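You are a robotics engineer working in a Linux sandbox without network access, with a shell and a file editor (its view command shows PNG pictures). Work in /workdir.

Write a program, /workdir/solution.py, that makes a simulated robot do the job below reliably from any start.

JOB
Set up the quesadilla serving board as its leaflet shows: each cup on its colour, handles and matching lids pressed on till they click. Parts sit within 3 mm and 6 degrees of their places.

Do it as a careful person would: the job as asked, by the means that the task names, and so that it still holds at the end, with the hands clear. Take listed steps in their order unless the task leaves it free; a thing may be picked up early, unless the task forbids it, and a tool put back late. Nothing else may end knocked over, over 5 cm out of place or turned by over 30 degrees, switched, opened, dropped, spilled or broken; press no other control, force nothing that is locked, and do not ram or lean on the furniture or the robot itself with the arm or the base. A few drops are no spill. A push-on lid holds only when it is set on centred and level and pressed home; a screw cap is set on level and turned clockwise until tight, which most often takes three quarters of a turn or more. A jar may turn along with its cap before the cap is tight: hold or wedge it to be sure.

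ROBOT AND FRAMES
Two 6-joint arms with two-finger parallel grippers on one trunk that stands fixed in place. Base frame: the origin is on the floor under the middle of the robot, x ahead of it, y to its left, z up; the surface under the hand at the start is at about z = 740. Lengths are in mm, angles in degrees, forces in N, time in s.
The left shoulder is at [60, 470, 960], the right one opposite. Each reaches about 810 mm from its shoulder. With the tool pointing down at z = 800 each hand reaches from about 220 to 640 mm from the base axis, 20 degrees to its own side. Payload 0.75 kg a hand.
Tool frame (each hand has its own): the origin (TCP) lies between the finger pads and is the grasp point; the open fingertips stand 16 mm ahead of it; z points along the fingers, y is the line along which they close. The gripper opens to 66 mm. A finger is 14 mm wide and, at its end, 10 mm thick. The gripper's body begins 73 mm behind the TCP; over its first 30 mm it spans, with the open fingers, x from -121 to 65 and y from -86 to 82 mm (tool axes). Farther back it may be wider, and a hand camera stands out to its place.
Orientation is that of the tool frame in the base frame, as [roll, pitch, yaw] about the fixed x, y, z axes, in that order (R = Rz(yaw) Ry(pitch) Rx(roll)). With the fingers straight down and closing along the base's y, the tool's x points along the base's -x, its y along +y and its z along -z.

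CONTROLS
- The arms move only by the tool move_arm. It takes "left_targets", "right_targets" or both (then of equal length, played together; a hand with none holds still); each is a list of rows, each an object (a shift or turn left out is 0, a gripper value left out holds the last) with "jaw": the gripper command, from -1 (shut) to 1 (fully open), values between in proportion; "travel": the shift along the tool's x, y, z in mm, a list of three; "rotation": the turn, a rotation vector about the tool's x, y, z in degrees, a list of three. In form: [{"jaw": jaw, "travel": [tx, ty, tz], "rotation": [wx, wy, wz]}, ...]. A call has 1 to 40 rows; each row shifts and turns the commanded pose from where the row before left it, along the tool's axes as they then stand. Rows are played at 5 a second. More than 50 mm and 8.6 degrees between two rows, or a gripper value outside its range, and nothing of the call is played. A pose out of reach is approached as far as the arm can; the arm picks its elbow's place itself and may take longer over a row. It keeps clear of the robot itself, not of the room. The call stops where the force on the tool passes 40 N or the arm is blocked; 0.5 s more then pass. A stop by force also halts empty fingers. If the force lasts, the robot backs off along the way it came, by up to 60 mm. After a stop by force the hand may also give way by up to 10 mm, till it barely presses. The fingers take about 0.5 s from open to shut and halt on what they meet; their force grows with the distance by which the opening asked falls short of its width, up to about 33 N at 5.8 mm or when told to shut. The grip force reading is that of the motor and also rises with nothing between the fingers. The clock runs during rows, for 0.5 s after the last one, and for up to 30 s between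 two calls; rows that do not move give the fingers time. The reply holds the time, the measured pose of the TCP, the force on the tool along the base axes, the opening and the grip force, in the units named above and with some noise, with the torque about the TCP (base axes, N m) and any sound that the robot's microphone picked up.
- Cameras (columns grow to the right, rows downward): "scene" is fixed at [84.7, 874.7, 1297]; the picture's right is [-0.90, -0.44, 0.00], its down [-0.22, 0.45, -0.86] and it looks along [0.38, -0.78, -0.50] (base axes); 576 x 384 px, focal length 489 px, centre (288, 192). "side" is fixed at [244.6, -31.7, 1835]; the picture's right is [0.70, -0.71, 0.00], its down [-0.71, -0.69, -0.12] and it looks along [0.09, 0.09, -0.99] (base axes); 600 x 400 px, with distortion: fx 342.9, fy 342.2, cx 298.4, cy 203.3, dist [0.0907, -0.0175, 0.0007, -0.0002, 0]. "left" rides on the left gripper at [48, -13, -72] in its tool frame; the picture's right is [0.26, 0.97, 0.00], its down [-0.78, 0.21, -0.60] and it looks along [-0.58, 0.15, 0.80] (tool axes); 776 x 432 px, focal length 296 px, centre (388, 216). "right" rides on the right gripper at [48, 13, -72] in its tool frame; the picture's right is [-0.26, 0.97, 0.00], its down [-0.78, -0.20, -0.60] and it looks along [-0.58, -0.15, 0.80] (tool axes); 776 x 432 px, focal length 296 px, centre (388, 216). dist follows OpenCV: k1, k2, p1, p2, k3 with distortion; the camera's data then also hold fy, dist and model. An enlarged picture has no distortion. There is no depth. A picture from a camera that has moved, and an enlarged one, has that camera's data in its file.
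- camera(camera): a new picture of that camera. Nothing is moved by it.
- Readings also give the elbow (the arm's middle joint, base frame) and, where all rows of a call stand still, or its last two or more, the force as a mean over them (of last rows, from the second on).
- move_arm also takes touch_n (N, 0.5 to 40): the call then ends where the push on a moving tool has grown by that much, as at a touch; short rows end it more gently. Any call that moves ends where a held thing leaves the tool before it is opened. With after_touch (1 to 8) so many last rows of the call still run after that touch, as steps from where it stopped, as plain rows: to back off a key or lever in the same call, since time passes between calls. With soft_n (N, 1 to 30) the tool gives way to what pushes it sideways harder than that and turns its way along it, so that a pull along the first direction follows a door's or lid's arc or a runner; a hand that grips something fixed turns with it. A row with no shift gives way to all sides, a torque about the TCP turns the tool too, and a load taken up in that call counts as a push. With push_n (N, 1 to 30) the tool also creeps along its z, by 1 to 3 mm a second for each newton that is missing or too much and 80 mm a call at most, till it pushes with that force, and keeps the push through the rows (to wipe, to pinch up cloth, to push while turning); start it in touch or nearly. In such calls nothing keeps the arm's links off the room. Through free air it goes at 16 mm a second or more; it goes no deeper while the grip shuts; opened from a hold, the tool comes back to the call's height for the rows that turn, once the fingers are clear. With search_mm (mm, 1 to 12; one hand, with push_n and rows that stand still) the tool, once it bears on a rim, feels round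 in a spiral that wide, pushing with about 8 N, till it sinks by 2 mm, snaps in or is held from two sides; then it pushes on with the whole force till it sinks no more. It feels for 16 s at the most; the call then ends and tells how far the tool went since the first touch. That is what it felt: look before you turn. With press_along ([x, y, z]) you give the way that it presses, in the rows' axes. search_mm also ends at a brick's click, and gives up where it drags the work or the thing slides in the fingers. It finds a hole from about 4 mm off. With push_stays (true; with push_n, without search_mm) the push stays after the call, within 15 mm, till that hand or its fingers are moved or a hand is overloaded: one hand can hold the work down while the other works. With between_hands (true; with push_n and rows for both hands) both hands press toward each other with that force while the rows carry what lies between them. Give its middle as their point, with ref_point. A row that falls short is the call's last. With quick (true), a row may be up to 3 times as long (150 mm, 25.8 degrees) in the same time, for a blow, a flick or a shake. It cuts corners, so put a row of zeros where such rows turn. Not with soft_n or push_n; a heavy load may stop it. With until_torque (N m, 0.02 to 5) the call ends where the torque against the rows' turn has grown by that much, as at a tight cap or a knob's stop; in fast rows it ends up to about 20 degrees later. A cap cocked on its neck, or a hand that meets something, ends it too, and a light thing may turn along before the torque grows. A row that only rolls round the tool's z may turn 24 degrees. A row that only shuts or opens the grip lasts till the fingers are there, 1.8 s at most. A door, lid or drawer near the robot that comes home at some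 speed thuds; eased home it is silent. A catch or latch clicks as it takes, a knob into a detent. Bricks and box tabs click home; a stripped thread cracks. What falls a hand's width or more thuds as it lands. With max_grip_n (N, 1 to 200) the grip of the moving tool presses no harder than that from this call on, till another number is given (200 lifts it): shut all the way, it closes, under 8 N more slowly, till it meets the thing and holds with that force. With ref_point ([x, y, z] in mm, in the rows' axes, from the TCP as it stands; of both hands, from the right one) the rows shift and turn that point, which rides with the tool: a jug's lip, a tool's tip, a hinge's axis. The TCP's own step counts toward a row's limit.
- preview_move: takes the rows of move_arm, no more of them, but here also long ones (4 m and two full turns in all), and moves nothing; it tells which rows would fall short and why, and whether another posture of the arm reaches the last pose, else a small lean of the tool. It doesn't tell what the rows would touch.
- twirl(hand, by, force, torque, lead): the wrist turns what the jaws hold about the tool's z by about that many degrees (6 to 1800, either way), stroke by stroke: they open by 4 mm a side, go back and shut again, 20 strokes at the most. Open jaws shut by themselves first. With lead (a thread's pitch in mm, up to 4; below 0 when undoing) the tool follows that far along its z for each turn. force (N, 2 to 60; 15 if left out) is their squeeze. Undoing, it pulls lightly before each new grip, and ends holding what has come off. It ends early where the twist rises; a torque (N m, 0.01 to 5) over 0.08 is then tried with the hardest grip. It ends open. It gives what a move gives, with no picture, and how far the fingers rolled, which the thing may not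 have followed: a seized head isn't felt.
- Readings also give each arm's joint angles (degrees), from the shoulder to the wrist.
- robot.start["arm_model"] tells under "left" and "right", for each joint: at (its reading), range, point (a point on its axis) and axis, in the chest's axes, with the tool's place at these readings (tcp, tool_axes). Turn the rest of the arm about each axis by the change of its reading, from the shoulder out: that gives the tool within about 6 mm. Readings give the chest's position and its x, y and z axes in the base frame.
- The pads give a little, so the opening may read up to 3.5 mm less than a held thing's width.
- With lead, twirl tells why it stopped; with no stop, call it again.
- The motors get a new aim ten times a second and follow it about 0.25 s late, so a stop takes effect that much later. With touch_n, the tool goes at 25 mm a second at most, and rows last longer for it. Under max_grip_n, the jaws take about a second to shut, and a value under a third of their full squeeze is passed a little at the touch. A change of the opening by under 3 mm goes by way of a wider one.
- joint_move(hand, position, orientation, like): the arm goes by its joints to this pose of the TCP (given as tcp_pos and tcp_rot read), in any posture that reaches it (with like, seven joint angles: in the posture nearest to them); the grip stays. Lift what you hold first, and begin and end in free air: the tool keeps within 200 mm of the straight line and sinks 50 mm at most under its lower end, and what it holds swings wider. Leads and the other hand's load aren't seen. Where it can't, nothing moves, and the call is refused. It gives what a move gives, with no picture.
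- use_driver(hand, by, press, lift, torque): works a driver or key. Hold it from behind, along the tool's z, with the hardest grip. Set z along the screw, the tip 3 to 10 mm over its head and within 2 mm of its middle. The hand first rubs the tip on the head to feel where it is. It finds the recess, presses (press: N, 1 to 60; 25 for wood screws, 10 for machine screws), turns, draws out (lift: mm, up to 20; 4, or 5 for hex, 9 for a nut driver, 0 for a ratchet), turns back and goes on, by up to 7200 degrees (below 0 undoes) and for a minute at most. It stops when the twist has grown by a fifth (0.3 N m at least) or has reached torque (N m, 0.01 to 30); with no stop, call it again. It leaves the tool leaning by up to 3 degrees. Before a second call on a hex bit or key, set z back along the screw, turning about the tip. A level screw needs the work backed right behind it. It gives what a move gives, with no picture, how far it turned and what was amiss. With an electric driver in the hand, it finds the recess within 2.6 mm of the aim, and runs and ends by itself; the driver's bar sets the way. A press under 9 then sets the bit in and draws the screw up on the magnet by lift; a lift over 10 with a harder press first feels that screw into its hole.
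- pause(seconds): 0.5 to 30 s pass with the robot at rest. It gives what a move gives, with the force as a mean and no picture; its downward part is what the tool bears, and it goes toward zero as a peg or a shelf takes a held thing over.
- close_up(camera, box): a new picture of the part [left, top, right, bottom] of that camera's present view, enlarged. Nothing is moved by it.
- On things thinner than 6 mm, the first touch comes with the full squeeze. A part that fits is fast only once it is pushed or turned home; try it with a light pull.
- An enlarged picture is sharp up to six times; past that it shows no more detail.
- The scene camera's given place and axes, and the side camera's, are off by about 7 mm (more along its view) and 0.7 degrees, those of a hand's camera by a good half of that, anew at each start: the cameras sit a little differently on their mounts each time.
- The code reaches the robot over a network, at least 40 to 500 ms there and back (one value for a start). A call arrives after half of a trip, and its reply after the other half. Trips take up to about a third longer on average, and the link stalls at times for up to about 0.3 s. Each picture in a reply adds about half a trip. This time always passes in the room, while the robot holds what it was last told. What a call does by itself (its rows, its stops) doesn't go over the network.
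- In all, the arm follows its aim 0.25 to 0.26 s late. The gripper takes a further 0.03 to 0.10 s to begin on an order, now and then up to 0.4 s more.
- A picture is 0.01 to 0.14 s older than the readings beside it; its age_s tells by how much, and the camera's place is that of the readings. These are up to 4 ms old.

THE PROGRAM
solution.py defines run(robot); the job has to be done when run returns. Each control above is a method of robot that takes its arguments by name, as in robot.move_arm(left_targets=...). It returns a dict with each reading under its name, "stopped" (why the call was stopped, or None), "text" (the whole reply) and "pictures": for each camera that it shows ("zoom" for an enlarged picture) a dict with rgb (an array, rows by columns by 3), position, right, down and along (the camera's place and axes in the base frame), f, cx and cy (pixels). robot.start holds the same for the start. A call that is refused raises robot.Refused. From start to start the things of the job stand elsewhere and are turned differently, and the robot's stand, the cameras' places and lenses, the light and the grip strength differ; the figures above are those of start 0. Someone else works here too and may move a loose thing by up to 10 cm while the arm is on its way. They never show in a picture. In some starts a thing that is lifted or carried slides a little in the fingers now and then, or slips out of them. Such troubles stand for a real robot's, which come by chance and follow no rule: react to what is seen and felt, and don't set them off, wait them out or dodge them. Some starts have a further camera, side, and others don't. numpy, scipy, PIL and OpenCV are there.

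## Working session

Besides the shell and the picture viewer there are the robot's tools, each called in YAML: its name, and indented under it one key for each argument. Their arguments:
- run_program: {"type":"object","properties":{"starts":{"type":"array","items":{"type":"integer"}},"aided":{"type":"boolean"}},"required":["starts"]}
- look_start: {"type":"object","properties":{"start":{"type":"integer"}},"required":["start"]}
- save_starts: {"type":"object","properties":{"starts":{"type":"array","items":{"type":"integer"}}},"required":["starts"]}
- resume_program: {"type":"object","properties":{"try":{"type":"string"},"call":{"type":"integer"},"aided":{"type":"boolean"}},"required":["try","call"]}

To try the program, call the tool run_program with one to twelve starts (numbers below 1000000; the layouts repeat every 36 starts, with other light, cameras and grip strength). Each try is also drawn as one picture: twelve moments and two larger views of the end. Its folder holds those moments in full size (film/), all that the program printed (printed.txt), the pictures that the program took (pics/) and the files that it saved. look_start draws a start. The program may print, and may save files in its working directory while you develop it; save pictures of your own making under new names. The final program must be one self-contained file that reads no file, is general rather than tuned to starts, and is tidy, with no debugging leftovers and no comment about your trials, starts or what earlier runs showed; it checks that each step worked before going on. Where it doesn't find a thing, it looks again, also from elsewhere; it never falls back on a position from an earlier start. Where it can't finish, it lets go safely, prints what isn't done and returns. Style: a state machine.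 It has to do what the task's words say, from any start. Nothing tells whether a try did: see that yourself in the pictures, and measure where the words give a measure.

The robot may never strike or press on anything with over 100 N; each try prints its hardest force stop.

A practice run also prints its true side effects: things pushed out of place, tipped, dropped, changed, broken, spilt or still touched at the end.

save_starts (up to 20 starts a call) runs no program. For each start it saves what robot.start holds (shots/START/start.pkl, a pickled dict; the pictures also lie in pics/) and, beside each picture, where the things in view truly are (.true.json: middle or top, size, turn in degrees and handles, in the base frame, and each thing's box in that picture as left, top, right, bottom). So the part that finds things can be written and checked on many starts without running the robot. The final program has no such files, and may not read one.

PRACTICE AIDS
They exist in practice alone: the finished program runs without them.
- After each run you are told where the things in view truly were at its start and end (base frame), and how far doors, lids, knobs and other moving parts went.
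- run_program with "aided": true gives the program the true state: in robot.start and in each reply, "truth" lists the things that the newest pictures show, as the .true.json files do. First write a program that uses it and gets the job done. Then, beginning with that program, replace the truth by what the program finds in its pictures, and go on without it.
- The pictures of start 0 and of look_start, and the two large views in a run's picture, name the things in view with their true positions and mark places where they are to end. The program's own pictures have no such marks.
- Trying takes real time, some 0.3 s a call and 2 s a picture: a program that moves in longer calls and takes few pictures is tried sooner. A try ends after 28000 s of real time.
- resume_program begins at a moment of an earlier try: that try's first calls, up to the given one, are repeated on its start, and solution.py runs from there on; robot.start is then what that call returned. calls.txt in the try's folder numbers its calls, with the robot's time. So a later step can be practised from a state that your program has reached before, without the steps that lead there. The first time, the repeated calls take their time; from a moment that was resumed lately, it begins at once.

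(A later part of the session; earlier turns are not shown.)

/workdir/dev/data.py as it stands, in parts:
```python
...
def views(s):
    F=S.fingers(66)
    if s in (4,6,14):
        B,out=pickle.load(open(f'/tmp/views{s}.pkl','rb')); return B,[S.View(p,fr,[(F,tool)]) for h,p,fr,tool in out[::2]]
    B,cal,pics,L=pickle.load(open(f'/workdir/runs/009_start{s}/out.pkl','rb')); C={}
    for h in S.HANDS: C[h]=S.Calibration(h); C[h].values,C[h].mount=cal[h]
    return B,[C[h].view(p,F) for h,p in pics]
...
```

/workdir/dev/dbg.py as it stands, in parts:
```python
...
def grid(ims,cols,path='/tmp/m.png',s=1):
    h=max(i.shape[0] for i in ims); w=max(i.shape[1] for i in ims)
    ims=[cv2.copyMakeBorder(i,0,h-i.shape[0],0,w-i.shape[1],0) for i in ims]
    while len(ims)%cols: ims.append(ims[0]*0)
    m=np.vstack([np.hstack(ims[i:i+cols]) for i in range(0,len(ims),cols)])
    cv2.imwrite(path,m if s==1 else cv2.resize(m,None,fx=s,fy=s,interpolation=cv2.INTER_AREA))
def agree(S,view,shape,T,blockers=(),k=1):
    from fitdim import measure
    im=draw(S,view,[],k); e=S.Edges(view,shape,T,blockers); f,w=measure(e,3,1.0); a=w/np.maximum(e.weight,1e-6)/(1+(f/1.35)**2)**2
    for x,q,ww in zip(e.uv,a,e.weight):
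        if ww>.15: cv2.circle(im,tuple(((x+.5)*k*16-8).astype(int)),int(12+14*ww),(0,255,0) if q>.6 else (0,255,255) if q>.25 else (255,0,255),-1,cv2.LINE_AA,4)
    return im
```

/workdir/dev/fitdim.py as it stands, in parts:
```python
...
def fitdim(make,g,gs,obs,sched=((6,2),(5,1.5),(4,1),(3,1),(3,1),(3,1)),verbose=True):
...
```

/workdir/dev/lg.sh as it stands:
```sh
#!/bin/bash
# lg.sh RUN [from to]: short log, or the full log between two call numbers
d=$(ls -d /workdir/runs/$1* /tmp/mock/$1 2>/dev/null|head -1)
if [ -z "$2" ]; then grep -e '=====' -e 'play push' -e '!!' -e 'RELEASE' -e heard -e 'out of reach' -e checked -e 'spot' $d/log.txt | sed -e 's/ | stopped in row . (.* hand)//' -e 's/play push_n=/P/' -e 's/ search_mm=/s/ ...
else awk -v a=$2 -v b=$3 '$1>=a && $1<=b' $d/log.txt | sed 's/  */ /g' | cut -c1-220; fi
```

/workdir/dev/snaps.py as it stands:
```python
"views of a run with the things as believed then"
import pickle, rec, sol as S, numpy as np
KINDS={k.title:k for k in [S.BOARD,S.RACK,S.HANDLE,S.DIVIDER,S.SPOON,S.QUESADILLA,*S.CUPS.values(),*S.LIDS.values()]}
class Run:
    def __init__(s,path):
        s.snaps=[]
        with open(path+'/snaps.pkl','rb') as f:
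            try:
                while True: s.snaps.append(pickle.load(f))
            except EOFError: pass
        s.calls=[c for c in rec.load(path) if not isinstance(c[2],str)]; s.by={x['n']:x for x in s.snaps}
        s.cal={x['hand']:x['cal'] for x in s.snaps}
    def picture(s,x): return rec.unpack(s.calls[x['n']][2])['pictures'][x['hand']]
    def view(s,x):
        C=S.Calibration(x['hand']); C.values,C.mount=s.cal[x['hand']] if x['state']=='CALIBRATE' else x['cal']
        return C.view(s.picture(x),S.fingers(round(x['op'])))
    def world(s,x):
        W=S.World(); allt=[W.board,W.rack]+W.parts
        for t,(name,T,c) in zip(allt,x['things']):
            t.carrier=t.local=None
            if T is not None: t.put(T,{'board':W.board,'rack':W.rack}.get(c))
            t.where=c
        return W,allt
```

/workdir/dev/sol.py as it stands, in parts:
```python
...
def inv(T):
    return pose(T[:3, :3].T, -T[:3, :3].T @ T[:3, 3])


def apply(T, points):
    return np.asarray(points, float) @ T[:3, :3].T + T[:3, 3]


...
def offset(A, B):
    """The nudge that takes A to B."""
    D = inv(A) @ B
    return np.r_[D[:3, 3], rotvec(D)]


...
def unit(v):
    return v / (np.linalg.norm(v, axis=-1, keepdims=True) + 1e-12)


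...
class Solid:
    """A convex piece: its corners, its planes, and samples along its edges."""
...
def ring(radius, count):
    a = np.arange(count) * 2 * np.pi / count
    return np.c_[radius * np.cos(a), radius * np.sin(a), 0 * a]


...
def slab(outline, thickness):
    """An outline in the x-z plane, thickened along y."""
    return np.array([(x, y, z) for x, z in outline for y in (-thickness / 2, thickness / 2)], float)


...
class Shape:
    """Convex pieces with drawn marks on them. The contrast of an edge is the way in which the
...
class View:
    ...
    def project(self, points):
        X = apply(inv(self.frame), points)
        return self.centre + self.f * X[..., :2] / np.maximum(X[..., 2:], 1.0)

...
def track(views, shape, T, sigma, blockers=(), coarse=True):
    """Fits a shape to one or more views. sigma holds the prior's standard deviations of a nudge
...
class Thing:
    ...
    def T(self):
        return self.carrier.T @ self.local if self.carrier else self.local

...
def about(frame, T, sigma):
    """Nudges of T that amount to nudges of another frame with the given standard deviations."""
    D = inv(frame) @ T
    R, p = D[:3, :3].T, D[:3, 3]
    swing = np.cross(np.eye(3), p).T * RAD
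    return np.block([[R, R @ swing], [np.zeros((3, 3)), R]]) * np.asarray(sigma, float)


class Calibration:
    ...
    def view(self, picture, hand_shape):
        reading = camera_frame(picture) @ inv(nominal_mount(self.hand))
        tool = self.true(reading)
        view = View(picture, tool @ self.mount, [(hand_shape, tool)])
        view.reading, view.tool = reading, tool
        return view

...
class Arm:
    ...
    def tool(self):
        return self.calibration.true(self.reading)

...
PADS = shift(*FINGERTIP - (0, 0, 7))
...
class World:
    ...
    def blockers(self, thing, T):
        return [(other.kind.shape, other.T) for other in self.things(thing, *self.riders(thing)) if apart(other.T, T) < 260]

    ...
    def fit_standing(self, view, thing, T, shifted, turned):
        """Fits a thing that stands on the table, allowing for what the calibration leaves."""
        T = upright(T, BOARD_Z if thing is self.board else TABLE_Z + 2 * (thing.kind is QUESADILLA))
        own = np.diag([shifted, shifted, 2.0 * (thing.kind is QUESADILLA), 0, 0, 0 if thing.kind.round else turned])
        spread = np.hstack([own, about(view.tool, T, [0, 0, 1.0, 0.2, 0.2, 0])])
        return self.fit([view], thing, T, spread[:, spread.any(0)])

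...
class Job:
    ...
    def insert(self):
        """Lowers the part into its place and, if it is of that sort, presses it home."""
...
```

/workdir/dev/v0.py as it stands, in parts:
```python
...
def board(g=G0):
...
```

View /tmp/m.png

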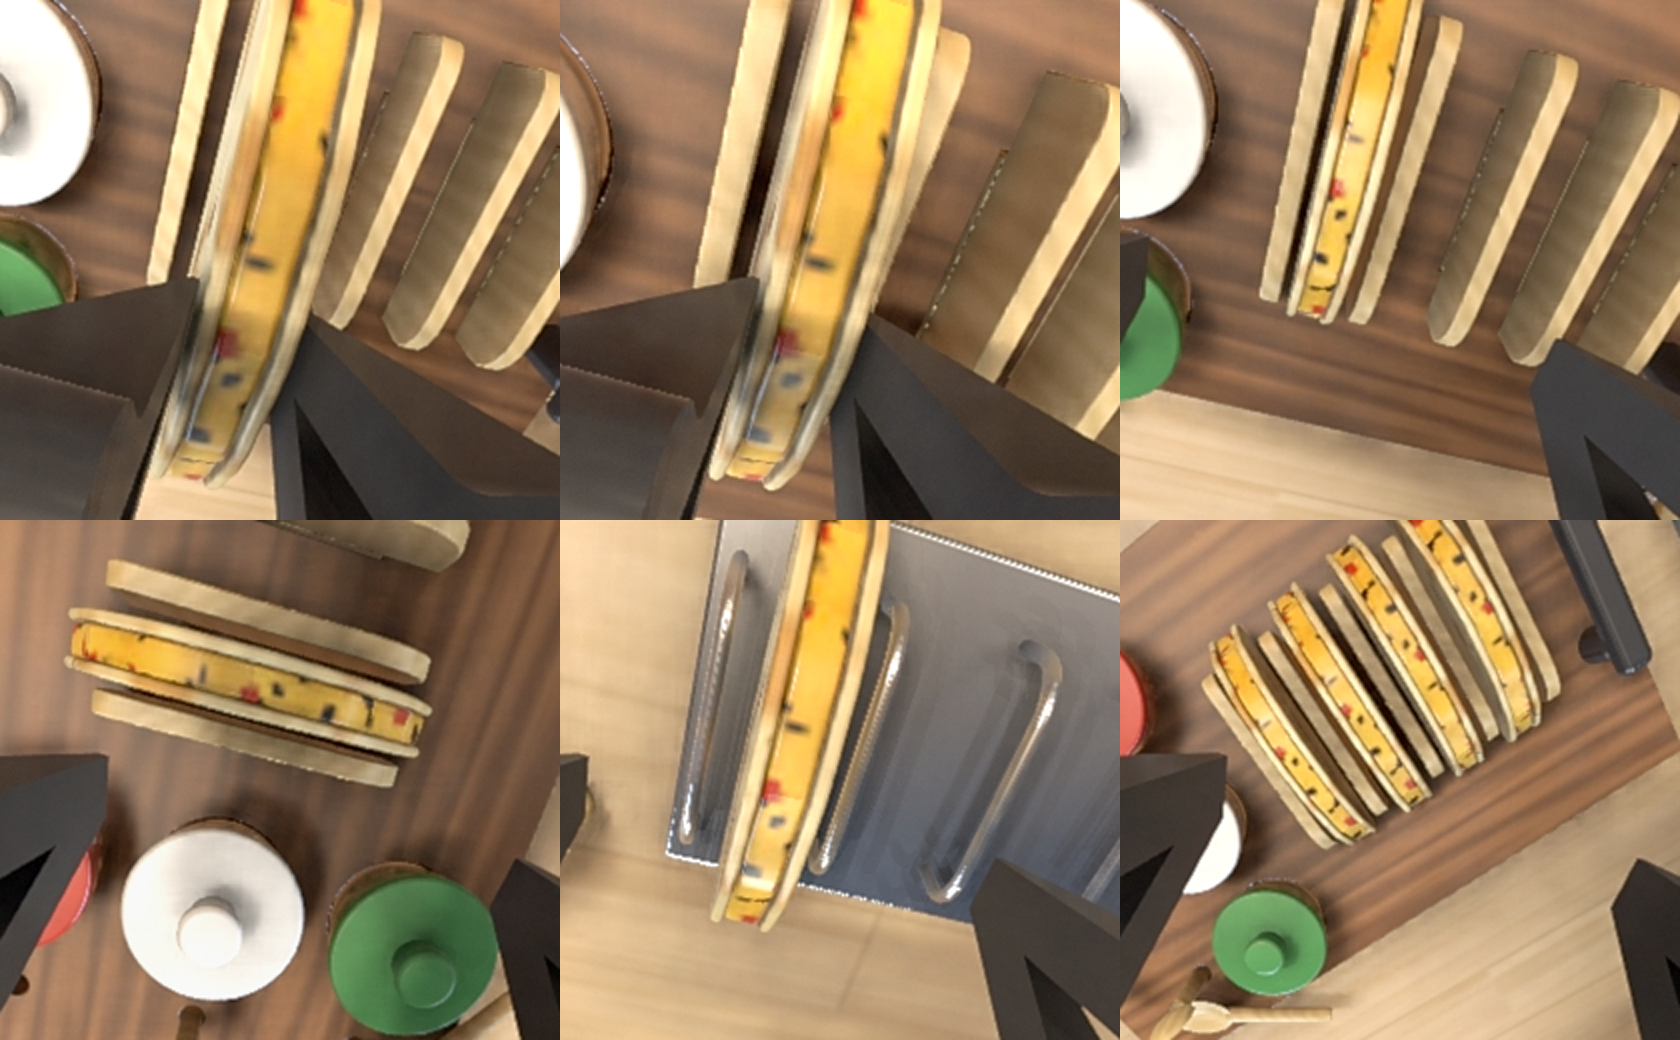

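```bash
cd /workdir/dev; cat fitdim.py; ls *.py
```

```text
import numpy as np, sol as S
from scipy.spatial import cKDTree
def measure(e,half,step):
    t=e.responses(half,step); r=np.arange(len(t))
    pk=(t*np.exp(-.5*(np.arange(-half,half+1)/half)**2))[:,1:-1].argmax(1)+1
    a,b,c=t[r,pk-1],t[r,pk],t[r,pk+1]
    found=(pk-half+np.clip((a-c)/(2*(a-2*b+c)-1e-9),-1,1))*step
    return found,b**2/(b**2+.02**2)*(b>.9*np.maximum(a,c))*e.weight
def fitdim(make,g,gs,obs,sched=((6,2),(5,1.5),(4,1),(3,1),(3,1),(3,1)),verbose=True):
    "make(g,arg)->Shape; obs: dict(views=[(view,arg)],T,sigma,blockers)"
    g=dict(g); g0=dict(g); keys=list(gs); n=len(keys)
    for o in obs: o['d']=np.zeros(6); o['sigma']=np.maximum(np.array(o['sigma'],float),1e-3)
    for half,step in sched:
        cache={}
        def sh(k,arg):
            if (k,arg) not in cache: cache[k,arg]=make(g if k is None else {**g,k:g[k]+.25},arg)
            return cache[k,arg]
        rows=[]
        for o in obs:
            T=S.nudge(o['T'],o['d']); A=[];J=[];F=[];W=[]
            for v,arg in o['views']:
                e=S.Edges(v,sh(None,arg),T,o.get('blockers',()))
                if len(e.uv)<3: continue
                f,w=measure(e,half,step); cols=[]
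                for k in keys:
                    e2=S.Edges(v,sh(k,arg),T,o.get('blockers',()))
                    i=cKDTree(np.c_[e2.uv,e2.normal*10,e2.marks[:,:3]*2]).query(np.c_[e.uv,e.normal*10,e.marks[:,:3]*2])[1]
                    d=((e2.uv[i]-e.uv)*(e.normal+e2.normal[i])/2).sum(1)/.25
                    d[np.abs(d)>4*v.f/np.linalg.norm(v.eye-T[:3,3])+10]=0; cols.append(d)
                A.append(np.array(cols).T);J.append(e.jacobian);F.append(f);W.append(w*min(1,100/max(w.sum(),1)))
            rows.append((np.vstack(A),np.vstack(J),np.concatenate(F),np.concatenate(W)) if A else None)
        N=n+6*len(obs); x=np.zeros(N)
        prior=np.r_[[1/gs[k]**2 for k in keys],np.concatenate([1/o['sigma']**2 for o in obs])]
        cur=np.r_[[g[k]-g0[k] for k in keys],np.concatenate([o['d'] for o in obs])]
        for it in range(6):
            H=np.diag(prior); b=-prior*cur; ss=sw=st=0
            for i,r in enumerate(rows):
                if r is None: continue
                idx=np.r_[:n,n+6*i:n+6*i+6]; M=np.c_[r[0],r[1]]; res=r[2]-M@x[idx]
                w=r[3]/(1+(res/(.45*half*step))**2)**2
                H[np.ix_(idx,idx)]+=M.T@(M*w[:,None]); b[idx]+=M.T@(w*r[2]); ss+=w@res**2; sw+=w.sum(); st+=r[3].sum()
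            x=np.linalg.solve(H,b)
        for j,k in enumerate(keys): g[k]+=x[j]
        for i,o in enumerate(obs): o['d']=o['d']+x[n+6*i:n+6*i+6]
        if verbose: print({k:round(float(g[k]),2) for k in keys},'rms %.2f in %.2f'%(np.sqrt(ss/sw),sw/st))
    print('sd',dict(zip(keys,np.sqrt(np.diag(np.linalg.inv(H)))[:n].round(2).tolist())))
    for o in obs: o['fit']=S.nudge(o['T'],o['d'])
    return g
a1.py
b1.py
b2.py
base.py
build.py
c1.py
c2.py
data.py
dbg.py
devlog.py
e1.py
e2.py
e3.py
ed.py
fitdim.py
j2.py
j3.py
j4.py
j5.py
joints.py
l1.py
mo.py
mock.py
p1_geom.py
p2_shapes.py
p3_seeing.py
p4_arm.py
p5_plan.py
p6_world.py
p7_job.py
q1.py
q2.py
q3.py
rec.py
replay.py
s1.py
s2.py
shapes_fit.py
snaps.py
sol.py
t4.py
tworld.py
v0.py
x1.py
x2.py
```

```bash
cd /workdir/dev; cat > q4.py <<'EOF'
import sys,cv2, dbg, numpy as np, sol as S
from sol import *
from snaps import Run
from fitdim import fitdim
R=Run('/workdir/runs/017_start5')
def make(g,arg=None):
    def arc(r,h): return ring(1,32)[:17,:2]*(r,h)
    t=7.5-g['f']
    rim=lambda s: np.vstack([slab(arc(g['R'],g['H']),t*.4),slab(arc(g['R']-.8,g['H']-.8),t+2*(g['w']-7.5))])+(0,s*(g['f']+t/2),0)
    a0=arc(g['r'],g['h'])
    filling=[np.r_[a[0]+k*(b-a)[0],side*g['m'],a[1]+k*(b-a)[1],np.insert(unit(b-a),1,0),0,-side,0,0,0,1,1] for side in (1,-1) for a,b in zip(a0,a0[1:]) for k in (1/6,.5,5/6)]
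    return Shape([Solid(slab(a0,2*g['f'])),Solid(rim(1)),Solid(rim(-1))],[np.array(filling)],crease=0.0)
groups={0:(738,740),1:(765,767),2:(794,796),3:(824,826)}
obs=[]
fin=R.snaps[-1]
for k,ns in groups.items():
    nxt=[x for x in R.snaps if x['n']>ns[1]][0]; W,allt=R.world(nxt); idx=R.by[ns[1]]['part']; part=allt[idx]; views=[]
    for n in ns:
        v=R.view(R.by[n]); f=W.fit_standing(v,W.board,W.board.T,2,1); v.frame=W.board.T@inv(f.T)@v.frame; views.append((v,None))
    obs.append(dict(views=views,T=part.T,sigma=[2,2,.1,.5,.1,1.5],blockers=W.blockers(part,part.T),W=W))
if __name__=='__main__':
    g=fitdim(make,dict(R=51.5,H=51.3,r=49.5,h=49.3,f=4.8,w=7.5,m=4.5),dict(R=1,H=1,r=1,h=1,w=.5,m=.5),obs,((4,1),(3,1),(3,1),(3,1)))
    ims=[]
    for o in obs:
        print(o['d'].round(1),offset(o['W'].board.T,o['fit']).round(1))
        for v,_ in o['views']:
            im=dbg.agree(S,v,make(g),o['fit'],o['blockers'],2); c=(v.project(apply(o['fit'],(0,0,30)))*2).astype(int); x0=np.clip(c[0]-220,0,1552-440); y0=np.clip(c[1]-200,0,864-440)
            ims.append(im[y0:y0+440,x0:x0+440])
    dbg.grid(ims,4)
EOF
python q4.py
```

```text
{'R': 51.82, 'H': 50.34, 'r': 50.14, 'h': 48.24, 'w': 7.44, 'm': 4.57} rms 0.35 in 0.92
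{'R': 52.02, 'H': 50.21, 'r': 50.5, 'h': 47.98, 'w': 7.38, 'm': 4.6} rms 0.29 in 0.90
{'R': 52.19, 'H': 50.21, 'r': 50.74, 'h': 47.89, 'w': 7.33, 'm': 4.61} rms 0.28 in 0.91
{'R': 52.32, 'H': 50.29, 'r': 51.01, 'h': 47.88, 'w': 7.3, 'm': 4.62} rms 0.27 in 0.91
sd {'R': 0.14, 'H': 0.5, 'r': 0.12, 'h': 0.48, 'w': 0.03, 'm': 0.02}
[-0.6 -0.1 -0.   0.   0.   0.1] [-9.7 -2.4 -0.3  0.3  0.3 90.5]
[-0.4 -0.   0.   0.  -0.   0.1] [-39.6  -1.   -0.1   0.3   0.3  91.1]
[-0.7 -0.1 -0.   0.   0.   0.1] [-68.3  -1.4  -0.3   0.3   0.3  90.6]
[-0.5 -0.3  0.  -0.1 -0.  -0.1] [-96.7  -0.6  -0.   -0.1  -0.1  90.2]
```

View /tmp/m.png

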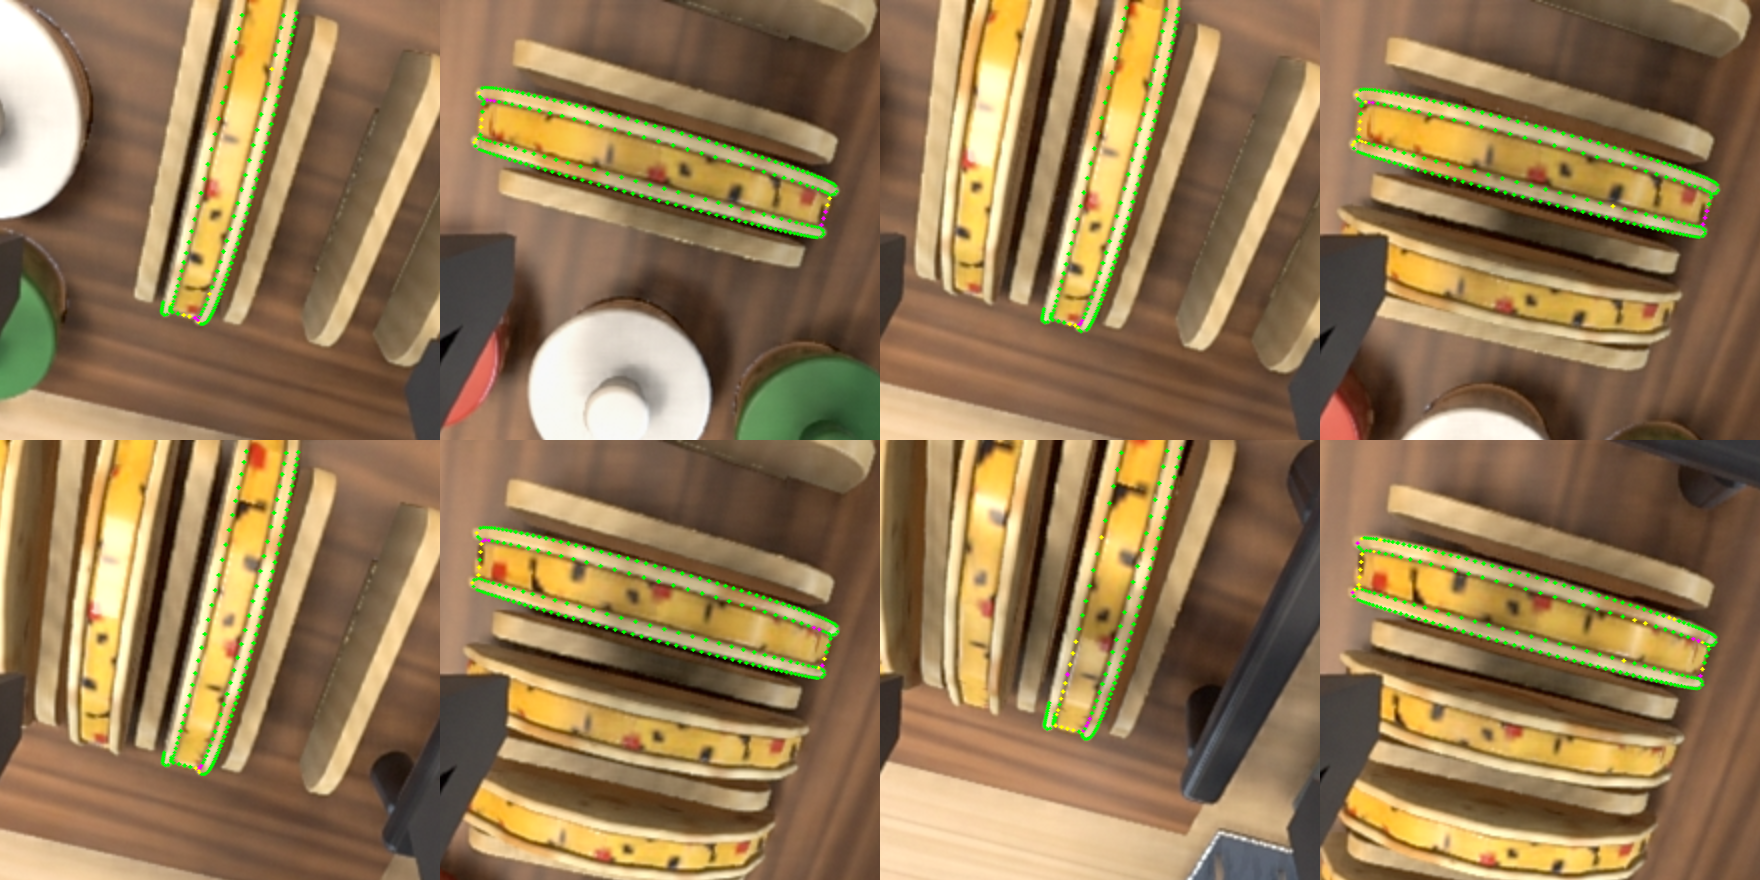

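```bash
cd /workdir/dev; cat > q5.py <<'EOF'
from q4 import *
def slabm(R,H,h=None,m=4.7,w=7.4):
    arc=ring(1,32)[:17,:2]*(R,H); a0=ring(1,32)[:17,:2]*(h or (R,H))
    filling=[np.r_[a[0]+t*(b-a)[0],side*m,a[1]+t*(b-a)[1],np.insert(unit(b-a),1,0),0,-side,0,0,0,1,1] for side in (1,-1) for a,b in zip(a0,a0[1:]) for t in (1/6,3/6,5/6)]
    return Shape([Solid(slab(arc,2*w))],[np.array(filling)],crease=0)
def three(R,H,r,h):
    arc=lambda r,h: ring(1,32)[:17,:2]*(r,h)
    a0=arc(r,h)
    filling=[np.r_[a[0]+k*(b-a)[0],side*4.6,a[1]+k*(b-a)[1],np.insert(unit(b-a),1,0),0,-side,0,0,0,1,1] for side in (1,-1) for a,b in zip(a0,a0[1:]) for k in (1/6,.5,5/6)]
    return Shape([Solid(slab(a0,9.6))]+[Solid(slab(arc(R,H),2.5)+(0,s*6.05,0)) for s in (1,-1)],[np.array(filling)],crease=0)
models={'old':slabm(50.8,49.2,m=4.8,w=7.5),'slab51.5':slabm(51.5,50),'slab52':slabm(52,50.3),'3a':make(dict(R=52.1,H=50.3,r=50.5,h=48,f=4.8,w=7.33,m=4.6)),'3b':three(51.8,50,50.4,48),'3c':three(51.5,50,49.8,48)}
ref=[[-9.7,-2.4],[-39.6,-1.0],[-68.3,-1.4],[-96.7,-.6]]
hand={0:(722,724,728),1:(752,754,758)}
L=[x['n'] for x in R.snaps]
for k,n in ((2,794),(3,824)): i=L.index(n); hand[k]=tuple(L[i-3:i])
import re
log=open('/workdir/runs/017_start5/log.txt').read()
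rel=[l for l in log.split('\n') if 'RELEASE' in l][-4:]
for name,M in models.items():
    print(name)
    for k,o in enumerate(obs):
        W=o['W']; out=[]
        for v,_ in o['views']:
            f=track([v],M,o['T'],[3,3,.5,1,0,2.5],o['blockers']); out.append('%.1f(%.2f)'%(offset(W.board.T,f.T)[1]-ref[k][1],f.support))
        out.append('| hand')
        x0=R.by[hand[k][0]]; v0=R.view(x0); T0=inv(v0.tool)@x0['things'][x0['part']][1]
        xl=R.by[hand[k][2]]
        for n in hand[k]:
            v=R.view(R.by[n]); T=v.tool@T0
            f=track([v],M,T,about(v.tool@PADS,T,[1.5,.4,1.5,.8,2,.8]))
            out.append('%s(%.2f)'%(offset(T,f.T)[[0,2,4]].round(1),f.support))
        print('  ',*out)
print(rel)
EOF
python q5.py; grep "fit .* quesadilla" ../runs/017_start5/log.txt | tail -n 40 | cut -c1-120 | awk '$1>767'
```

```text
old
   1.0(0.88) -0.3(0.81) | hand [-0.  -0.8 -0.1](0.72) [ 0.6 -0.2 -0.7](0.75) [ 2.6 -1.  -1.7](0.57)
   0.8(0.91) -0.5(0.86) | hand [-0.6 -1.1  0.4](0.74) [-0.2 -0.7  0.1](0.74) [ 1.1 -0.1 -0.8](0.72)
   0.5(0.88) 0.6(0.80) | hand [ 1.4 -1.2 -1. ](0.71) [ 1.3 -1.3 -1. ](0.74) [ 2.8 -1.9 -1.8](0.74)
   0.6(0.92) 0.3(0.91) | hand [ 1.7 -2.  -1.2](0.64) [ 1.5 -2.1 -1. ](0.67) [ 3.2 -1.3 -2.4](0.60)
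slab51.5
   0.3(0.91) 0.3(0.87) | hand [ 0.4 -0.5 -0.1](0.72) [ 0.1 -0.4  0. ](0.75) [ 1.7 -1.  -1.1](0.58)
   0.1(0.93) 0.1(0.90) | hand [ 0.4 -0.6 -0.1](0.72) [-0.  -0.6  0.1](0.75) [ 0.9 -0.2 -0.6](0.74)
   0.3(0.90) -0.0(0.85) | hand [ 0.9 -1.5 -0.7](0.73) [ 0.8 -1.7 -0.7](0.76) [ 2.3 -2.2 -1.4](0.74)
   -0.2(0.91) -0.3(0.90) | hand [ 1.4 -2.4 -0.9](0.65) [ 1.1 -2.3 -0.8](0.68) [ 2.8 -1.9 -2. ](0.62)
slab52
   -0.2(0.90) 0.6(0.84) | hand [ 0.3 -0.9 -0.1](0.72) [ 0.1 -0.8 -0. ](0.75) [ 0.9 -0.8 -0.6](0.69)
   -0.4(0.92) 0.4(0.88) | hand [ 0.6 -0.7 -0.2](0.73) [ 0.4 -0.7 -0.4](0.74) [ 1.  -0.5 -0.7](0.75)
   -0.1(0.89) 0.1(0.84) | hand [ 0.7 -1.8 -0.5](0.73) [ 0.6 -2.  -0.6](0.76) [ 2.1 -2.6 -1.3](0.72)
   -0.7(0.91) -0.2(0.90) | hand [ 1.3 -2.7 -0.8](0.65) [ 1.  -2.6 -0.7](0.68) [ 2.6 -2.2 -1.9](0.62)
3a
   0.5(0.93) -0.6(0.90) | hand [-1.  -0.6  0.6](0.73) [-0.7 -0.3  0.5](0.77) [ 1.4  0.1 -1. ](0.76)
   0.6(0.94) -0.8(0.92) | hand [-0.4 -0.3  0.2](0.75) [-0.6 -0.3  0.4](0.78) [ 1.2  0.3 -0.9](0.81)
   0.6(0.93) 0.3(0.91) | hand [ 0.8 -1.1 -0.5](0.74) [ 0.5 -1.3 -0.4](0.76) [ 2.4 -1.7 -1.6](0.76)
   0.6(0.87) -0.2(0.87) | hand [ 1.1 -2.  -0.7](0.68) [ 0.8 -1.9 -0.6](0.70) [ 3.5 -0.9 -2.5](0.63)
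3b
   0.7(0.92) -0.8(0.90) | hand [-0.7 -0.8  0.5](0.75) [-0.6 -0.5  0.3](0.78) [ 1.7 -0.1 -1.2](0.76)
   0.7(0.94) -1.0(0.92) | hand [ 0.2 -0.2 -0.2](0.77) [-0.5 -0.5  0.4](0.79) [ 1.3  0.1 -1.1](0.82)
   0.7(0.93) 0.4(0.90) | hand [ 0.8 -1.3 -0.5](0.77) [ 0.7 -1.5 -0.5](0.77) [ 2.5 -1.9 -1.7](0.76)
   0.7(0.87) 0.0(0.87) | hand [ 1.4 -2.1 -0.9](0.70) [ 1.2 -2.1 -0.8](0.72) [ 0.7 -2.7 -0.4](0.64)
3c
   1.0(0.92) -1.1(0.89) | hand [-0.5 -0.6  0.3](0.74) [-0.3 -0.4  0.1](0.77) [ 1.6  0.1 -1.2](0.75)
   1.0(0.93) -1.2(0.91) | hand [-0.  -0.2  0.1](0.76) [-0.2 -0.4  0.1](0.80) [ 1.4  0.2 -1.1](0.82)
   1.1(0.93) 0.6(0.89) | hand [ 0.8 -1.2 -0.5](0.77) [ 0.6 -1.4 -0.5](0.77) [ 2.7 -1.8 -1.8](0.75)
   1.0(0.85) 0.2(0.86) | hand [ 1.6 -2.  -1. ](0.70) [ 1.4 -2.  -0.9](0.71) [ 0.9 -2.7 -0.5](0.63)
['733 -- RELEASE height 0.2 off [ 0.8 -0.5]', '760 -- RELEASE height 1.9 off [0.2 0.1]', '789 -- RELEASE height 1.3 off [ 0.3 -0.6]', '819 -- RELEASE height 0.0 off [ 1.3 -0.4]']
769 fit 234 quesadilla sup 0.65 seen 162 share 0.82 d [-2.8 -0.6 -1.7 -0.1  0.0  0.3] at [261.6 161.6 740.3]
771 fit 235 quesadilla sup 0.60 seen 151 share 0.79 d [-0.6  0.1 -1.1 -0.0  0.0 -0.3] at [261.5 161.0 740.9]
779 fit 236 quesadilla sup 0.70 seen 105 share 0.53 d [ 1.0  0.3 -0.8  0.6 -0.7 -0.2] at [396.3 149.4 841.6]
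779 fit 237 quesadilla sup 0.73 seen 107 share 0.54 d [ 0.8  0.4 -3.2  0.3 -1.3 -0.5] at [396.1 149.4 839.2]
781 fit 239 quesadilla sup 0.74 seen 106 share 0.54 d [ 0.4  0.2 -0.6  0.5 -0.3 -0.7] at [394.3 147.2 809.4]
781 fit 240 quesadilla sup 0.75 seen 107 share 0.54 d [-0.3  0.4 -2.2  0.4 -0.4 -0.6] at [393.7 147.3 807.8]
787 fit 242 quesadilla sup 0.69 seen 84 share 0.44 d [ 1.1  0.2 -0.3  0.4 -0.8 -0.8] at [397.9 146.7 780.8]
787 fit 243 quesadilla sup 0.71 seen 86 share 0.45 d [ 1.9  0.4 -1.2  0.5 -1.5 -0.9] at [398.7 146.9 779.9]
796 fit 247 quesadilla sup 0.78 seen 294 share 0.81 d [-0.7 -0.1 -0.3  0.3  0.0  0.6] at [394.0 148.1 764.0]
798 fit 248 quesadilla sup 0.65 seen 127 share 0.69 d [ 2.3  0.3 -2.2 -0.2 -0.0  1.6] at [605.7 202.0 739.8]
800 fit 249 quesadilla sup 0.65 seen 130 share 0.71 d [-0.6  0.6  1.0  0.0  0.0 -1.1] at [605.6 201.2 743.0]
808 fit 250 quesadilla sup 0.61 seen 96 share 0.53 d [ 1.1  0.6 -1.3  0.9 -0.8  0.3] at [394.3 178.9 841.3]
808 fit 251 quesadilla sup 0.66 seen 100 share 0.54 d [ 3.1  0.8 -3.3  0.6 -2.2 -0.1] at [396.4 179.1 839.3]
810 fit 253 quesadilla sup 0.67 seen 99 share 0.54 d [ 0.6  0.7 -0.8  0.9 -0.4  0.1] at [394.2 178.3 803.1]
810 fit 254 quesadilla sup 0.69 seen 100 share 0.54 d [ 1.6  0.8 -2.2  0.7 -1.5 -0.1] at [395.2 178.4 801.8]
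814 fit 256 quesadilla sup 0.62 seen 99 share 0.53 d [ 2.2  0.7  0.1  0.9 -1.6 -0.3] at [396.0 178.5 778.1]
814 fit 257 quesadilla sup 0.64 seen 101 share 0.53 d [ 3.8  0.8 -1.3  0.8 -4.2 -0.7] at [397.6 178.6 776.8]
826 fit 261 quesadilla sup 0.80 seen 276 share 0.79 d [-0.2 -0.6 -0.1 -0.0 -0.0  0.3] at [393.4 176.3 764.3]
834 fit 268 quesadilla sup 0.86 seen 159 share 0.42 d [-0.4  0.4  0.1  0.6 -0.0 -0.2] at [393.3 176.8 764.4]
834 fit 269 quesadilla sup 0.86 seen 277 share 0.77 d [-0.5  0.1 -0.0  0.2  0.0 -0.1] at [393.5 148.0 764.0]
834 fit 270 quesadilla sup 0.88 seen 276 share 0.77 d [-0.2 -0.2 -0.0 -0.4 -0.0  0.0] at [394.9 118.9 764.1]
834 fit 271 quesadilla sup 0.73 seen 263 share 0.68 d [-0.2 -0.6 -0.1 -0.4 -0.0  0.1] at [394.5  88.7 764.0]
```

```bash
cd /workdir/dev; (bash lg.sh 017 546 555; bash lg.sh 017 573 585;  bash lg.sh 017 123 133; bash lg.sh 017 188 198; bash lg.sh 017 214 224; bash lg.sh 017 240 250) | grep -v "^[0-9]* --" | cut -c1-140
```

```text
546 move l 35 [462.7 -17.1 888.8] err [-2.2 0.2 -6.3] 0.3 Fz 2.1 op 6.7 
547 fit 186 spoon sup 0.70 seen 29 share 0.33 d [ 0.0 -0.2 -0.4 0.3 0.7 0.3] at [460.8 -23.5 830.2]
547 fit 187 spoon sup 0.68 seen 30 share 0.39 d [-5.6 -0.3 -1.3 -0.0 5.3 0.3] at [461.1 -29.1 829.3]
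547 fit 188 board sup 0.68 seen 94 share 0.16 d [ 0.8 -1.5 -0.2 0.1 0.1 0.4] at [395.9 79.2 763.8]
548 move l 7 [461.4 -18.2 827.2] err [ 2.1 -0.1 2.8] 0.3 Fz 2.0 op 6.7 
549 fit 189 spoon sup 0.72 seen 30 share 0.33 d [-0.2 -0.2 -0.3 0.2 0.2 0.3] at [464.0 -24.4 777.3]
549 fit 190 spoon sup 0.72 seen 30 share 0.33 d [-3.4 -0.3 -1.1 -0.0 2.8 0.4] at [464.1 -27.6 776.4]
549 fit 191 board sup 0.72 seen 91 share 0.16 d [0.1 0.0 0.1 0.1 0.1 0.1] at [395.9 79.1 764.1]
550 move l 3 [461.7 -18.2 822.8] err [ 0.9 -0.1 0.2] 0.2 Fz 1.9 op 6.7 
551 move l 2 [461.7 -18.2 819.8] err [0.2 0.1 0.2] 0.3 Fz 2.3 op 6.7 
552 move l 5 [461.7 -18.2 813.3] err [-0.4 -0.9 1.1] 0.2 Fz 3.0 op 6.7 
553 play push_n=3 [461.8 -19.1 800.0] op 6.7 grip 23.7 F [-0.2 1.3 8.1] 
554 play max_grip_n=200.0 [462.2 -20.2 799.0] op 15.7 grip 0.0 F [-6.5 7.5 1.2] 
555 move l 3 [462.2 -20.2 807.0] err [-2.9 -0.3 -3.2] 0.4 Fz -4.0 op 15.7 
573 move l 18 [399.9 -26.5 898.7] err [-0.8 1.7 -3.8] 0.5 Fz 1.1 op 6.8 
574 fit 197 spoon sup 0.60 seen 60 share 0.53 d [ 0.1 0.0 0.5 -0.2 -0.4 -0.2] at [399.1 -23.0 839.2]
574 fit 198 spoon sup 0.66 seen 61 share 0.52 d [-1.3 -0.3 4.2 -0.2 -0.4 -0.2] at [398.7 -21.7 842.9]
574 fit 199 board sup 0.73 seen 138 share 0.22 d [ 0.4 -0.9 0.6 -0.0 0.0 0.3] at [396.2 79.5 764.6]
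575 move l 8 [399.3 -27.3 831.1] err [-1.6 -0.1 -0.7] 0.5 Fz 3.7 op 6.8 
576 fit 200 spoon sup 0.67 seen 57 share 0.51 d [ 0.4 -0.1 0.2 -0.3 -0.5 -0.2] at [397.5 -25.7 775.0]
576 fit 201 spoon sup 0.82 seen 56 share 0.46 d [ 0.3 0.1 0.3 0.0 2.7 -0.0] at [397.7 -25.6 775.2]
576 fit 202 board sup 0.77 seen 133 share 0.22 d [-0.5 0.7 0.0 0.1 0.0 -0.3] at [396.9 80.0 764.0]
577 move l 5 [399.5 -23.8 825.3] err [ 0.4 0.1 -1.5] 0.3 Fz -2.1 op 6.8 
578 move l 1 [399.5 -23.8 822.3] err [ 0.1 1.1 -1.0] 0.1 Fz -2.6 op 6.8 
579 move l 1 [399.5 -23.8 821.0] err [ 1.2 -0.7 5.4] 0.3 Fz -2.6 op 6.8 
580 move l 3 [399.5 -23.8 821.0] err [ 0.2 -1.2 3.5] 0.5 Fz -2.3 op 6.8 
581 move l 2 [399.5 -23.8 821.0] err [-0.1 -1.1 3.5] 0.4 Fz -1.9 op 6.8 
582 move l 6 [399.5 -23.8 815.8] err [-1.0 0.1 -0.9] 0.1 Fz 2.2 op 6.8 
583 play push_n=3 [399.7 -25.6 804.5] op 6.8 grip 23.6 F [ 0.7 -0.5 8.6] 
584 play max_grip_n=200.0 [399.7 -25.9 804.5] op 15.6 grip 0.0 F [-0.1 -1.1 0.9] 
585 move l 3 [399.7 -25.9 812.5] err [-0.9 0.1 -1.3] 0.4 Fz -2.3 op 15.6 
123 move l 8 [400.1 75.4 818.7] err [ 0.1 1.2 -1.3] 0.2 Fz 1.7 op 4.9 
124 fit 26 divider sup 0.89 seen 65 share 0.51 d [ 0.5 0.1 -0.1 0.1 -0.9 -0.1] at [397.5 76.6 773.9]
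124 fit 27 divider sup 0.87 seen 58 share 0.44 d [-1.6 0.3 -1.9 0.2 2.4 0.1] at [395.4 76.7 772.0]
124 fit 28 board sup 0.89 seen 230 share 0.41 d [-0.1 0.1 -0.1 0.0 0.1 0.0] at [396.9 79.4 763.9]
125 move l 2 [400.4 75.4 813.3] err [-0.2 0.2 0.2] 0.2 Fz 0.1 op 4.9 
126 move l 2 [400.4 75.4 810.3] err [ 1.5 -1.7 0.9] 0.5 Fz 2.1 op 4.9 
127 move l 1 [400.4 75.4 810.3] err [-1.6 1.4 -3.7] 0.2 Fz 1.0 op 4.9 
128 move l 1 [400.4 75.4 806.3] err [-1.1 0.6 0.5] 0.3 Fz 0.1 op 4.9 
129 move l 1 [400.4 75.4 806.3] err [ 1.4 -0.8 0.7] 0.3 Fz 1.1 op 4.9 
130 move l 3 [400.4 75.4 803.8] err [ 1.1 -1.2 1.9] 0.4 Fz 10.7 op 4.9 
131 play push_n=3 [401.3 74.5 805.7] op 4.9 grip 23.9 F [ 3.7 -5.2 4.6] 
132 play push_n=7 search_mm=3.0 [395.6 74.3 800.6] op 4.9 grip 24.4 F [0.0 0.5 4.3] the left went: [-5.8, -0.2, -5.6] | stopped in row 3 (le
132 !! INSERT: the divider does not go down into its place
188 move l 5 [428.7 358.1 836.1] err [-0.1 0.0 -3.0] 0.4 Fz -4.1 op 5.0 
189 move l 12 [398.7 133.2 880.2] err [ 1.1 0.6 -0.0] 0.4 Fz 2.3 op 5.0 
190 fit 49 divider sup 0.84 seen 62 share 0.41 d [-0.6 0.0 -0.3 0.1 -0.4 0.2] at [395.7 133.8 835.6]
190 fit 50 divider sup 0.84 seen 55 share 0.40 d [ 1.8 0.0 -0.3 -0.2 -4.4 -0.3] at [398.0 133.8 835.6]
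190 fit 51 board sup 0.70 seen 291 share 0.50 d [-0.3 0.2 0.0 0.0 0.1 0.0] at [396.7 79.4 764.0]
191 move l 8 [399.8 133.5 819.1] err [-0.4 -0.0 0.0] 0.1 Fz 1.4 op 5.0 
192 fit 52 divider sup 0.93 seen 53 share 0.36 d [-0.1 0.3 -0.2 0.3 -0.0 0.1] at [394.6 133.7 774.8]
192 fit 53 divider sup 0.93 seen 54 share 0.37 d [-1.3 0.4 -1.4 0.3 1.7 0.1] at [393.5 133.8 773.6]
192 fit 54 board sup 0.72 seen 217 share 0.36 d [ 0.1 0.1 0.5 -0.0 0.1 0.0] at [396.9 79.3 764.5]
193 move l 2 [400.0 133.4 814.8] err [-0.8 -0.6 -0.8] 0.2 Fz 1.7 op 5.0 
194 move l 1 [400.0 133.4 811.8] err [ 0.0 -0.5 -0.2] 0.2 Fz 1.1 op 5.0 
195 move l 5 [400.0 133.4 805.3] err [0.4 0.1 1.1] 0.3 Fz 5.0 op 5.0 
196 play push_n=3 [399.7 133.8 805.0] op 5.0 grip 23.8 F [-2.5 1.1 5.3] 
197 play push_n=7 search_mm=3.0 [399.8 135.6 793.4] op 5.0 grip 23.7 F [-13.1 7.7 10.9] the left went: [0.2, 1.6, -1.5]
198 play max_grip_n=200.0 [407.0 137.1 794.7] op 12.9 grip 0.1 F [-1.4 0.4 0.8] 
214 move l 5 [430.1 328.8 834.5] err [ 0.4 -0.9 -2.3] 0.4 Fz -4.2 op 4.8 
215 move l 10 [397.3 163.3 879.7] err [ 0.2 -0.3 -0.1] 0.2 Fz 1.7 op 4.8 
216 fit 59 divider sup 0.85 seen 62 share 0.41 d [-1.2 0.2 -0.3 0.2 0.1 0.2] at [393.0 163.0 836.1]
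216 fit 60 divider sup 0.83 seen 55 share 0.40 d [ 1.3 0.1 0.2 -0.0 -3.9 -0.2] at [395.5 163.0 836.6]
216 fit 61 board sup 0.69 seen 246 share 0.43 d [-0.1 -0.0 0.7 -0.0 0.1 -0.1] at [396.5 80.3 764.7]
217 move l 8 [398.4 163.3 819.6] err [ 1.7 -0.2 -0.4] 0.2 Fz 2.6 op 4.8 
218 fit 62 divider sup 0.93 seen 53 share 0.36 d [-0.0 0.4 -0.2 0.5 -0.0 0.2] at [395.9 163.5 775.5]
218 fit 63 divider sup 0.92 seen 55 share 0.39 d [-1.0 0.5 -1.0 0.5 1.6 0.3] at [394.9 163.5 774.6]
218 fit 64 board sup 0.69 seen 175 share 0.31 d [ 0.0 0.0 0.8 -0.0 0.1 0.1] at [396.6 80.3 764.8]
219 move l 2 [398.4 163.3 814.9] err [ 0.7 -0.8 0.9] 0.2 Fz 3.0 op 4.8 
220 move l 2 [398.4 163.3 811.9] err [ 0.1 -0.2 -0.1] 0.2 Fz 2.4 op 4.8 
221 move l 5 [398.4 163.3 805.4] err [-0.2 0.0 0.7] 0.3 Fz 3.1 op 4.8 
222 play push_n=3 [397.8 163.1 804.9] op 4.8 grip 23.7 F [-3.6 2.5 5.1] 
223 play push_n=7 search_mm=3.0 [397.2 163.4 794.8] op 4.8 grip 24.2 F [-1.3 1.3 2.3] the left went: [-0.4, 0.0, -10.3] | stopped in row 3 (
224 play max_grip_n=200.0 [397.2 163.3 795.0] op 12.9 grip 0.0 F [-3.3 2.9 -0.5] 
240 move l 5 [431.9 298.4 836.3] err [-1.0 -0.6 -2.3] 0.1 Fz -4.5 op 5.2 
241 move l 8 [396.0 192.2 881.1] err [1.2 0.1 0.9] 0.3 Fz 1.9 op 5.2 
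242 fit 69 divider sup 0.86 seen 63 share 0.42 d [-1.4 0.0 -0.2 0.1 0.1 -0.0] at [392.9 192.0 837.3]
242 fit 70 divider sup 0.85 seen 61 share 0.41 d [ 0.4 -0.1 0.3 -0.0 -3.0 -0.3] at [394.7 192.0 837.7]
242 fit 71 board sup 0.63 seen 255 share 0.43 d [-0.2 -0.2 0.4 -0.0 0.1 -0.1] at [396.4 80.5 764.4]
243 move l 8 [397.3 192.6 820.0] err [-0.8 0.2 -0.5] 0.6 Fz 1.5 op 5.2 
244 fit 72 divider sup 0.94 seen 61 share 0.41 d [-0.3 0.2 -0.3 0.4 0.0 0.1] at [392.1 192.8 775.0]
244 fit 73 divider sup 0.94 seen 54 share 0.36 d [-1.4 0.3 -1.6 0.4 1.6 0.2] at [391.0 192.9 773.7]
244 fit 74 board sup 0.66 seen 120 share 0.22 d [ 0.3 0.2 1.3 -0.0 0.1 -0.1] at [396.6 80.1 765.3]
245 move l 2 [397.9 192.3 816.2] err [ 0.0 0.5 -0.7] 0.3 Fz 1.3 op 5.2 
246 move l 1 [397.9 192.3 813.2] err [ 0.1 0.4 -0.0] 0.1 Fz 0.3 op 5.2 
247 move l 5 [397.9 192.3 806.7] err [ 1.0 -0.2 2.1] 0.1 Fz 4.3 op 5.2 
248 play push_n=3 [400.2 191.6 808.5] op 5.2 grip 24.0 F [-3.5 3.1 6.0] 
249 play push_n=7 search_mm=3.0 [397.2 193.6 796.4] op 5.2 grip 24.6 F [-1.4 1.8 4.4] the left went: [-2.9, 2.4, -12.4] | stopped in row 3 (
250 play max_grip_n=200.0 [397.2 193.5 796.5] op 13.0 grip 0.1 F [-1.5 0.6 -0.6] 
```

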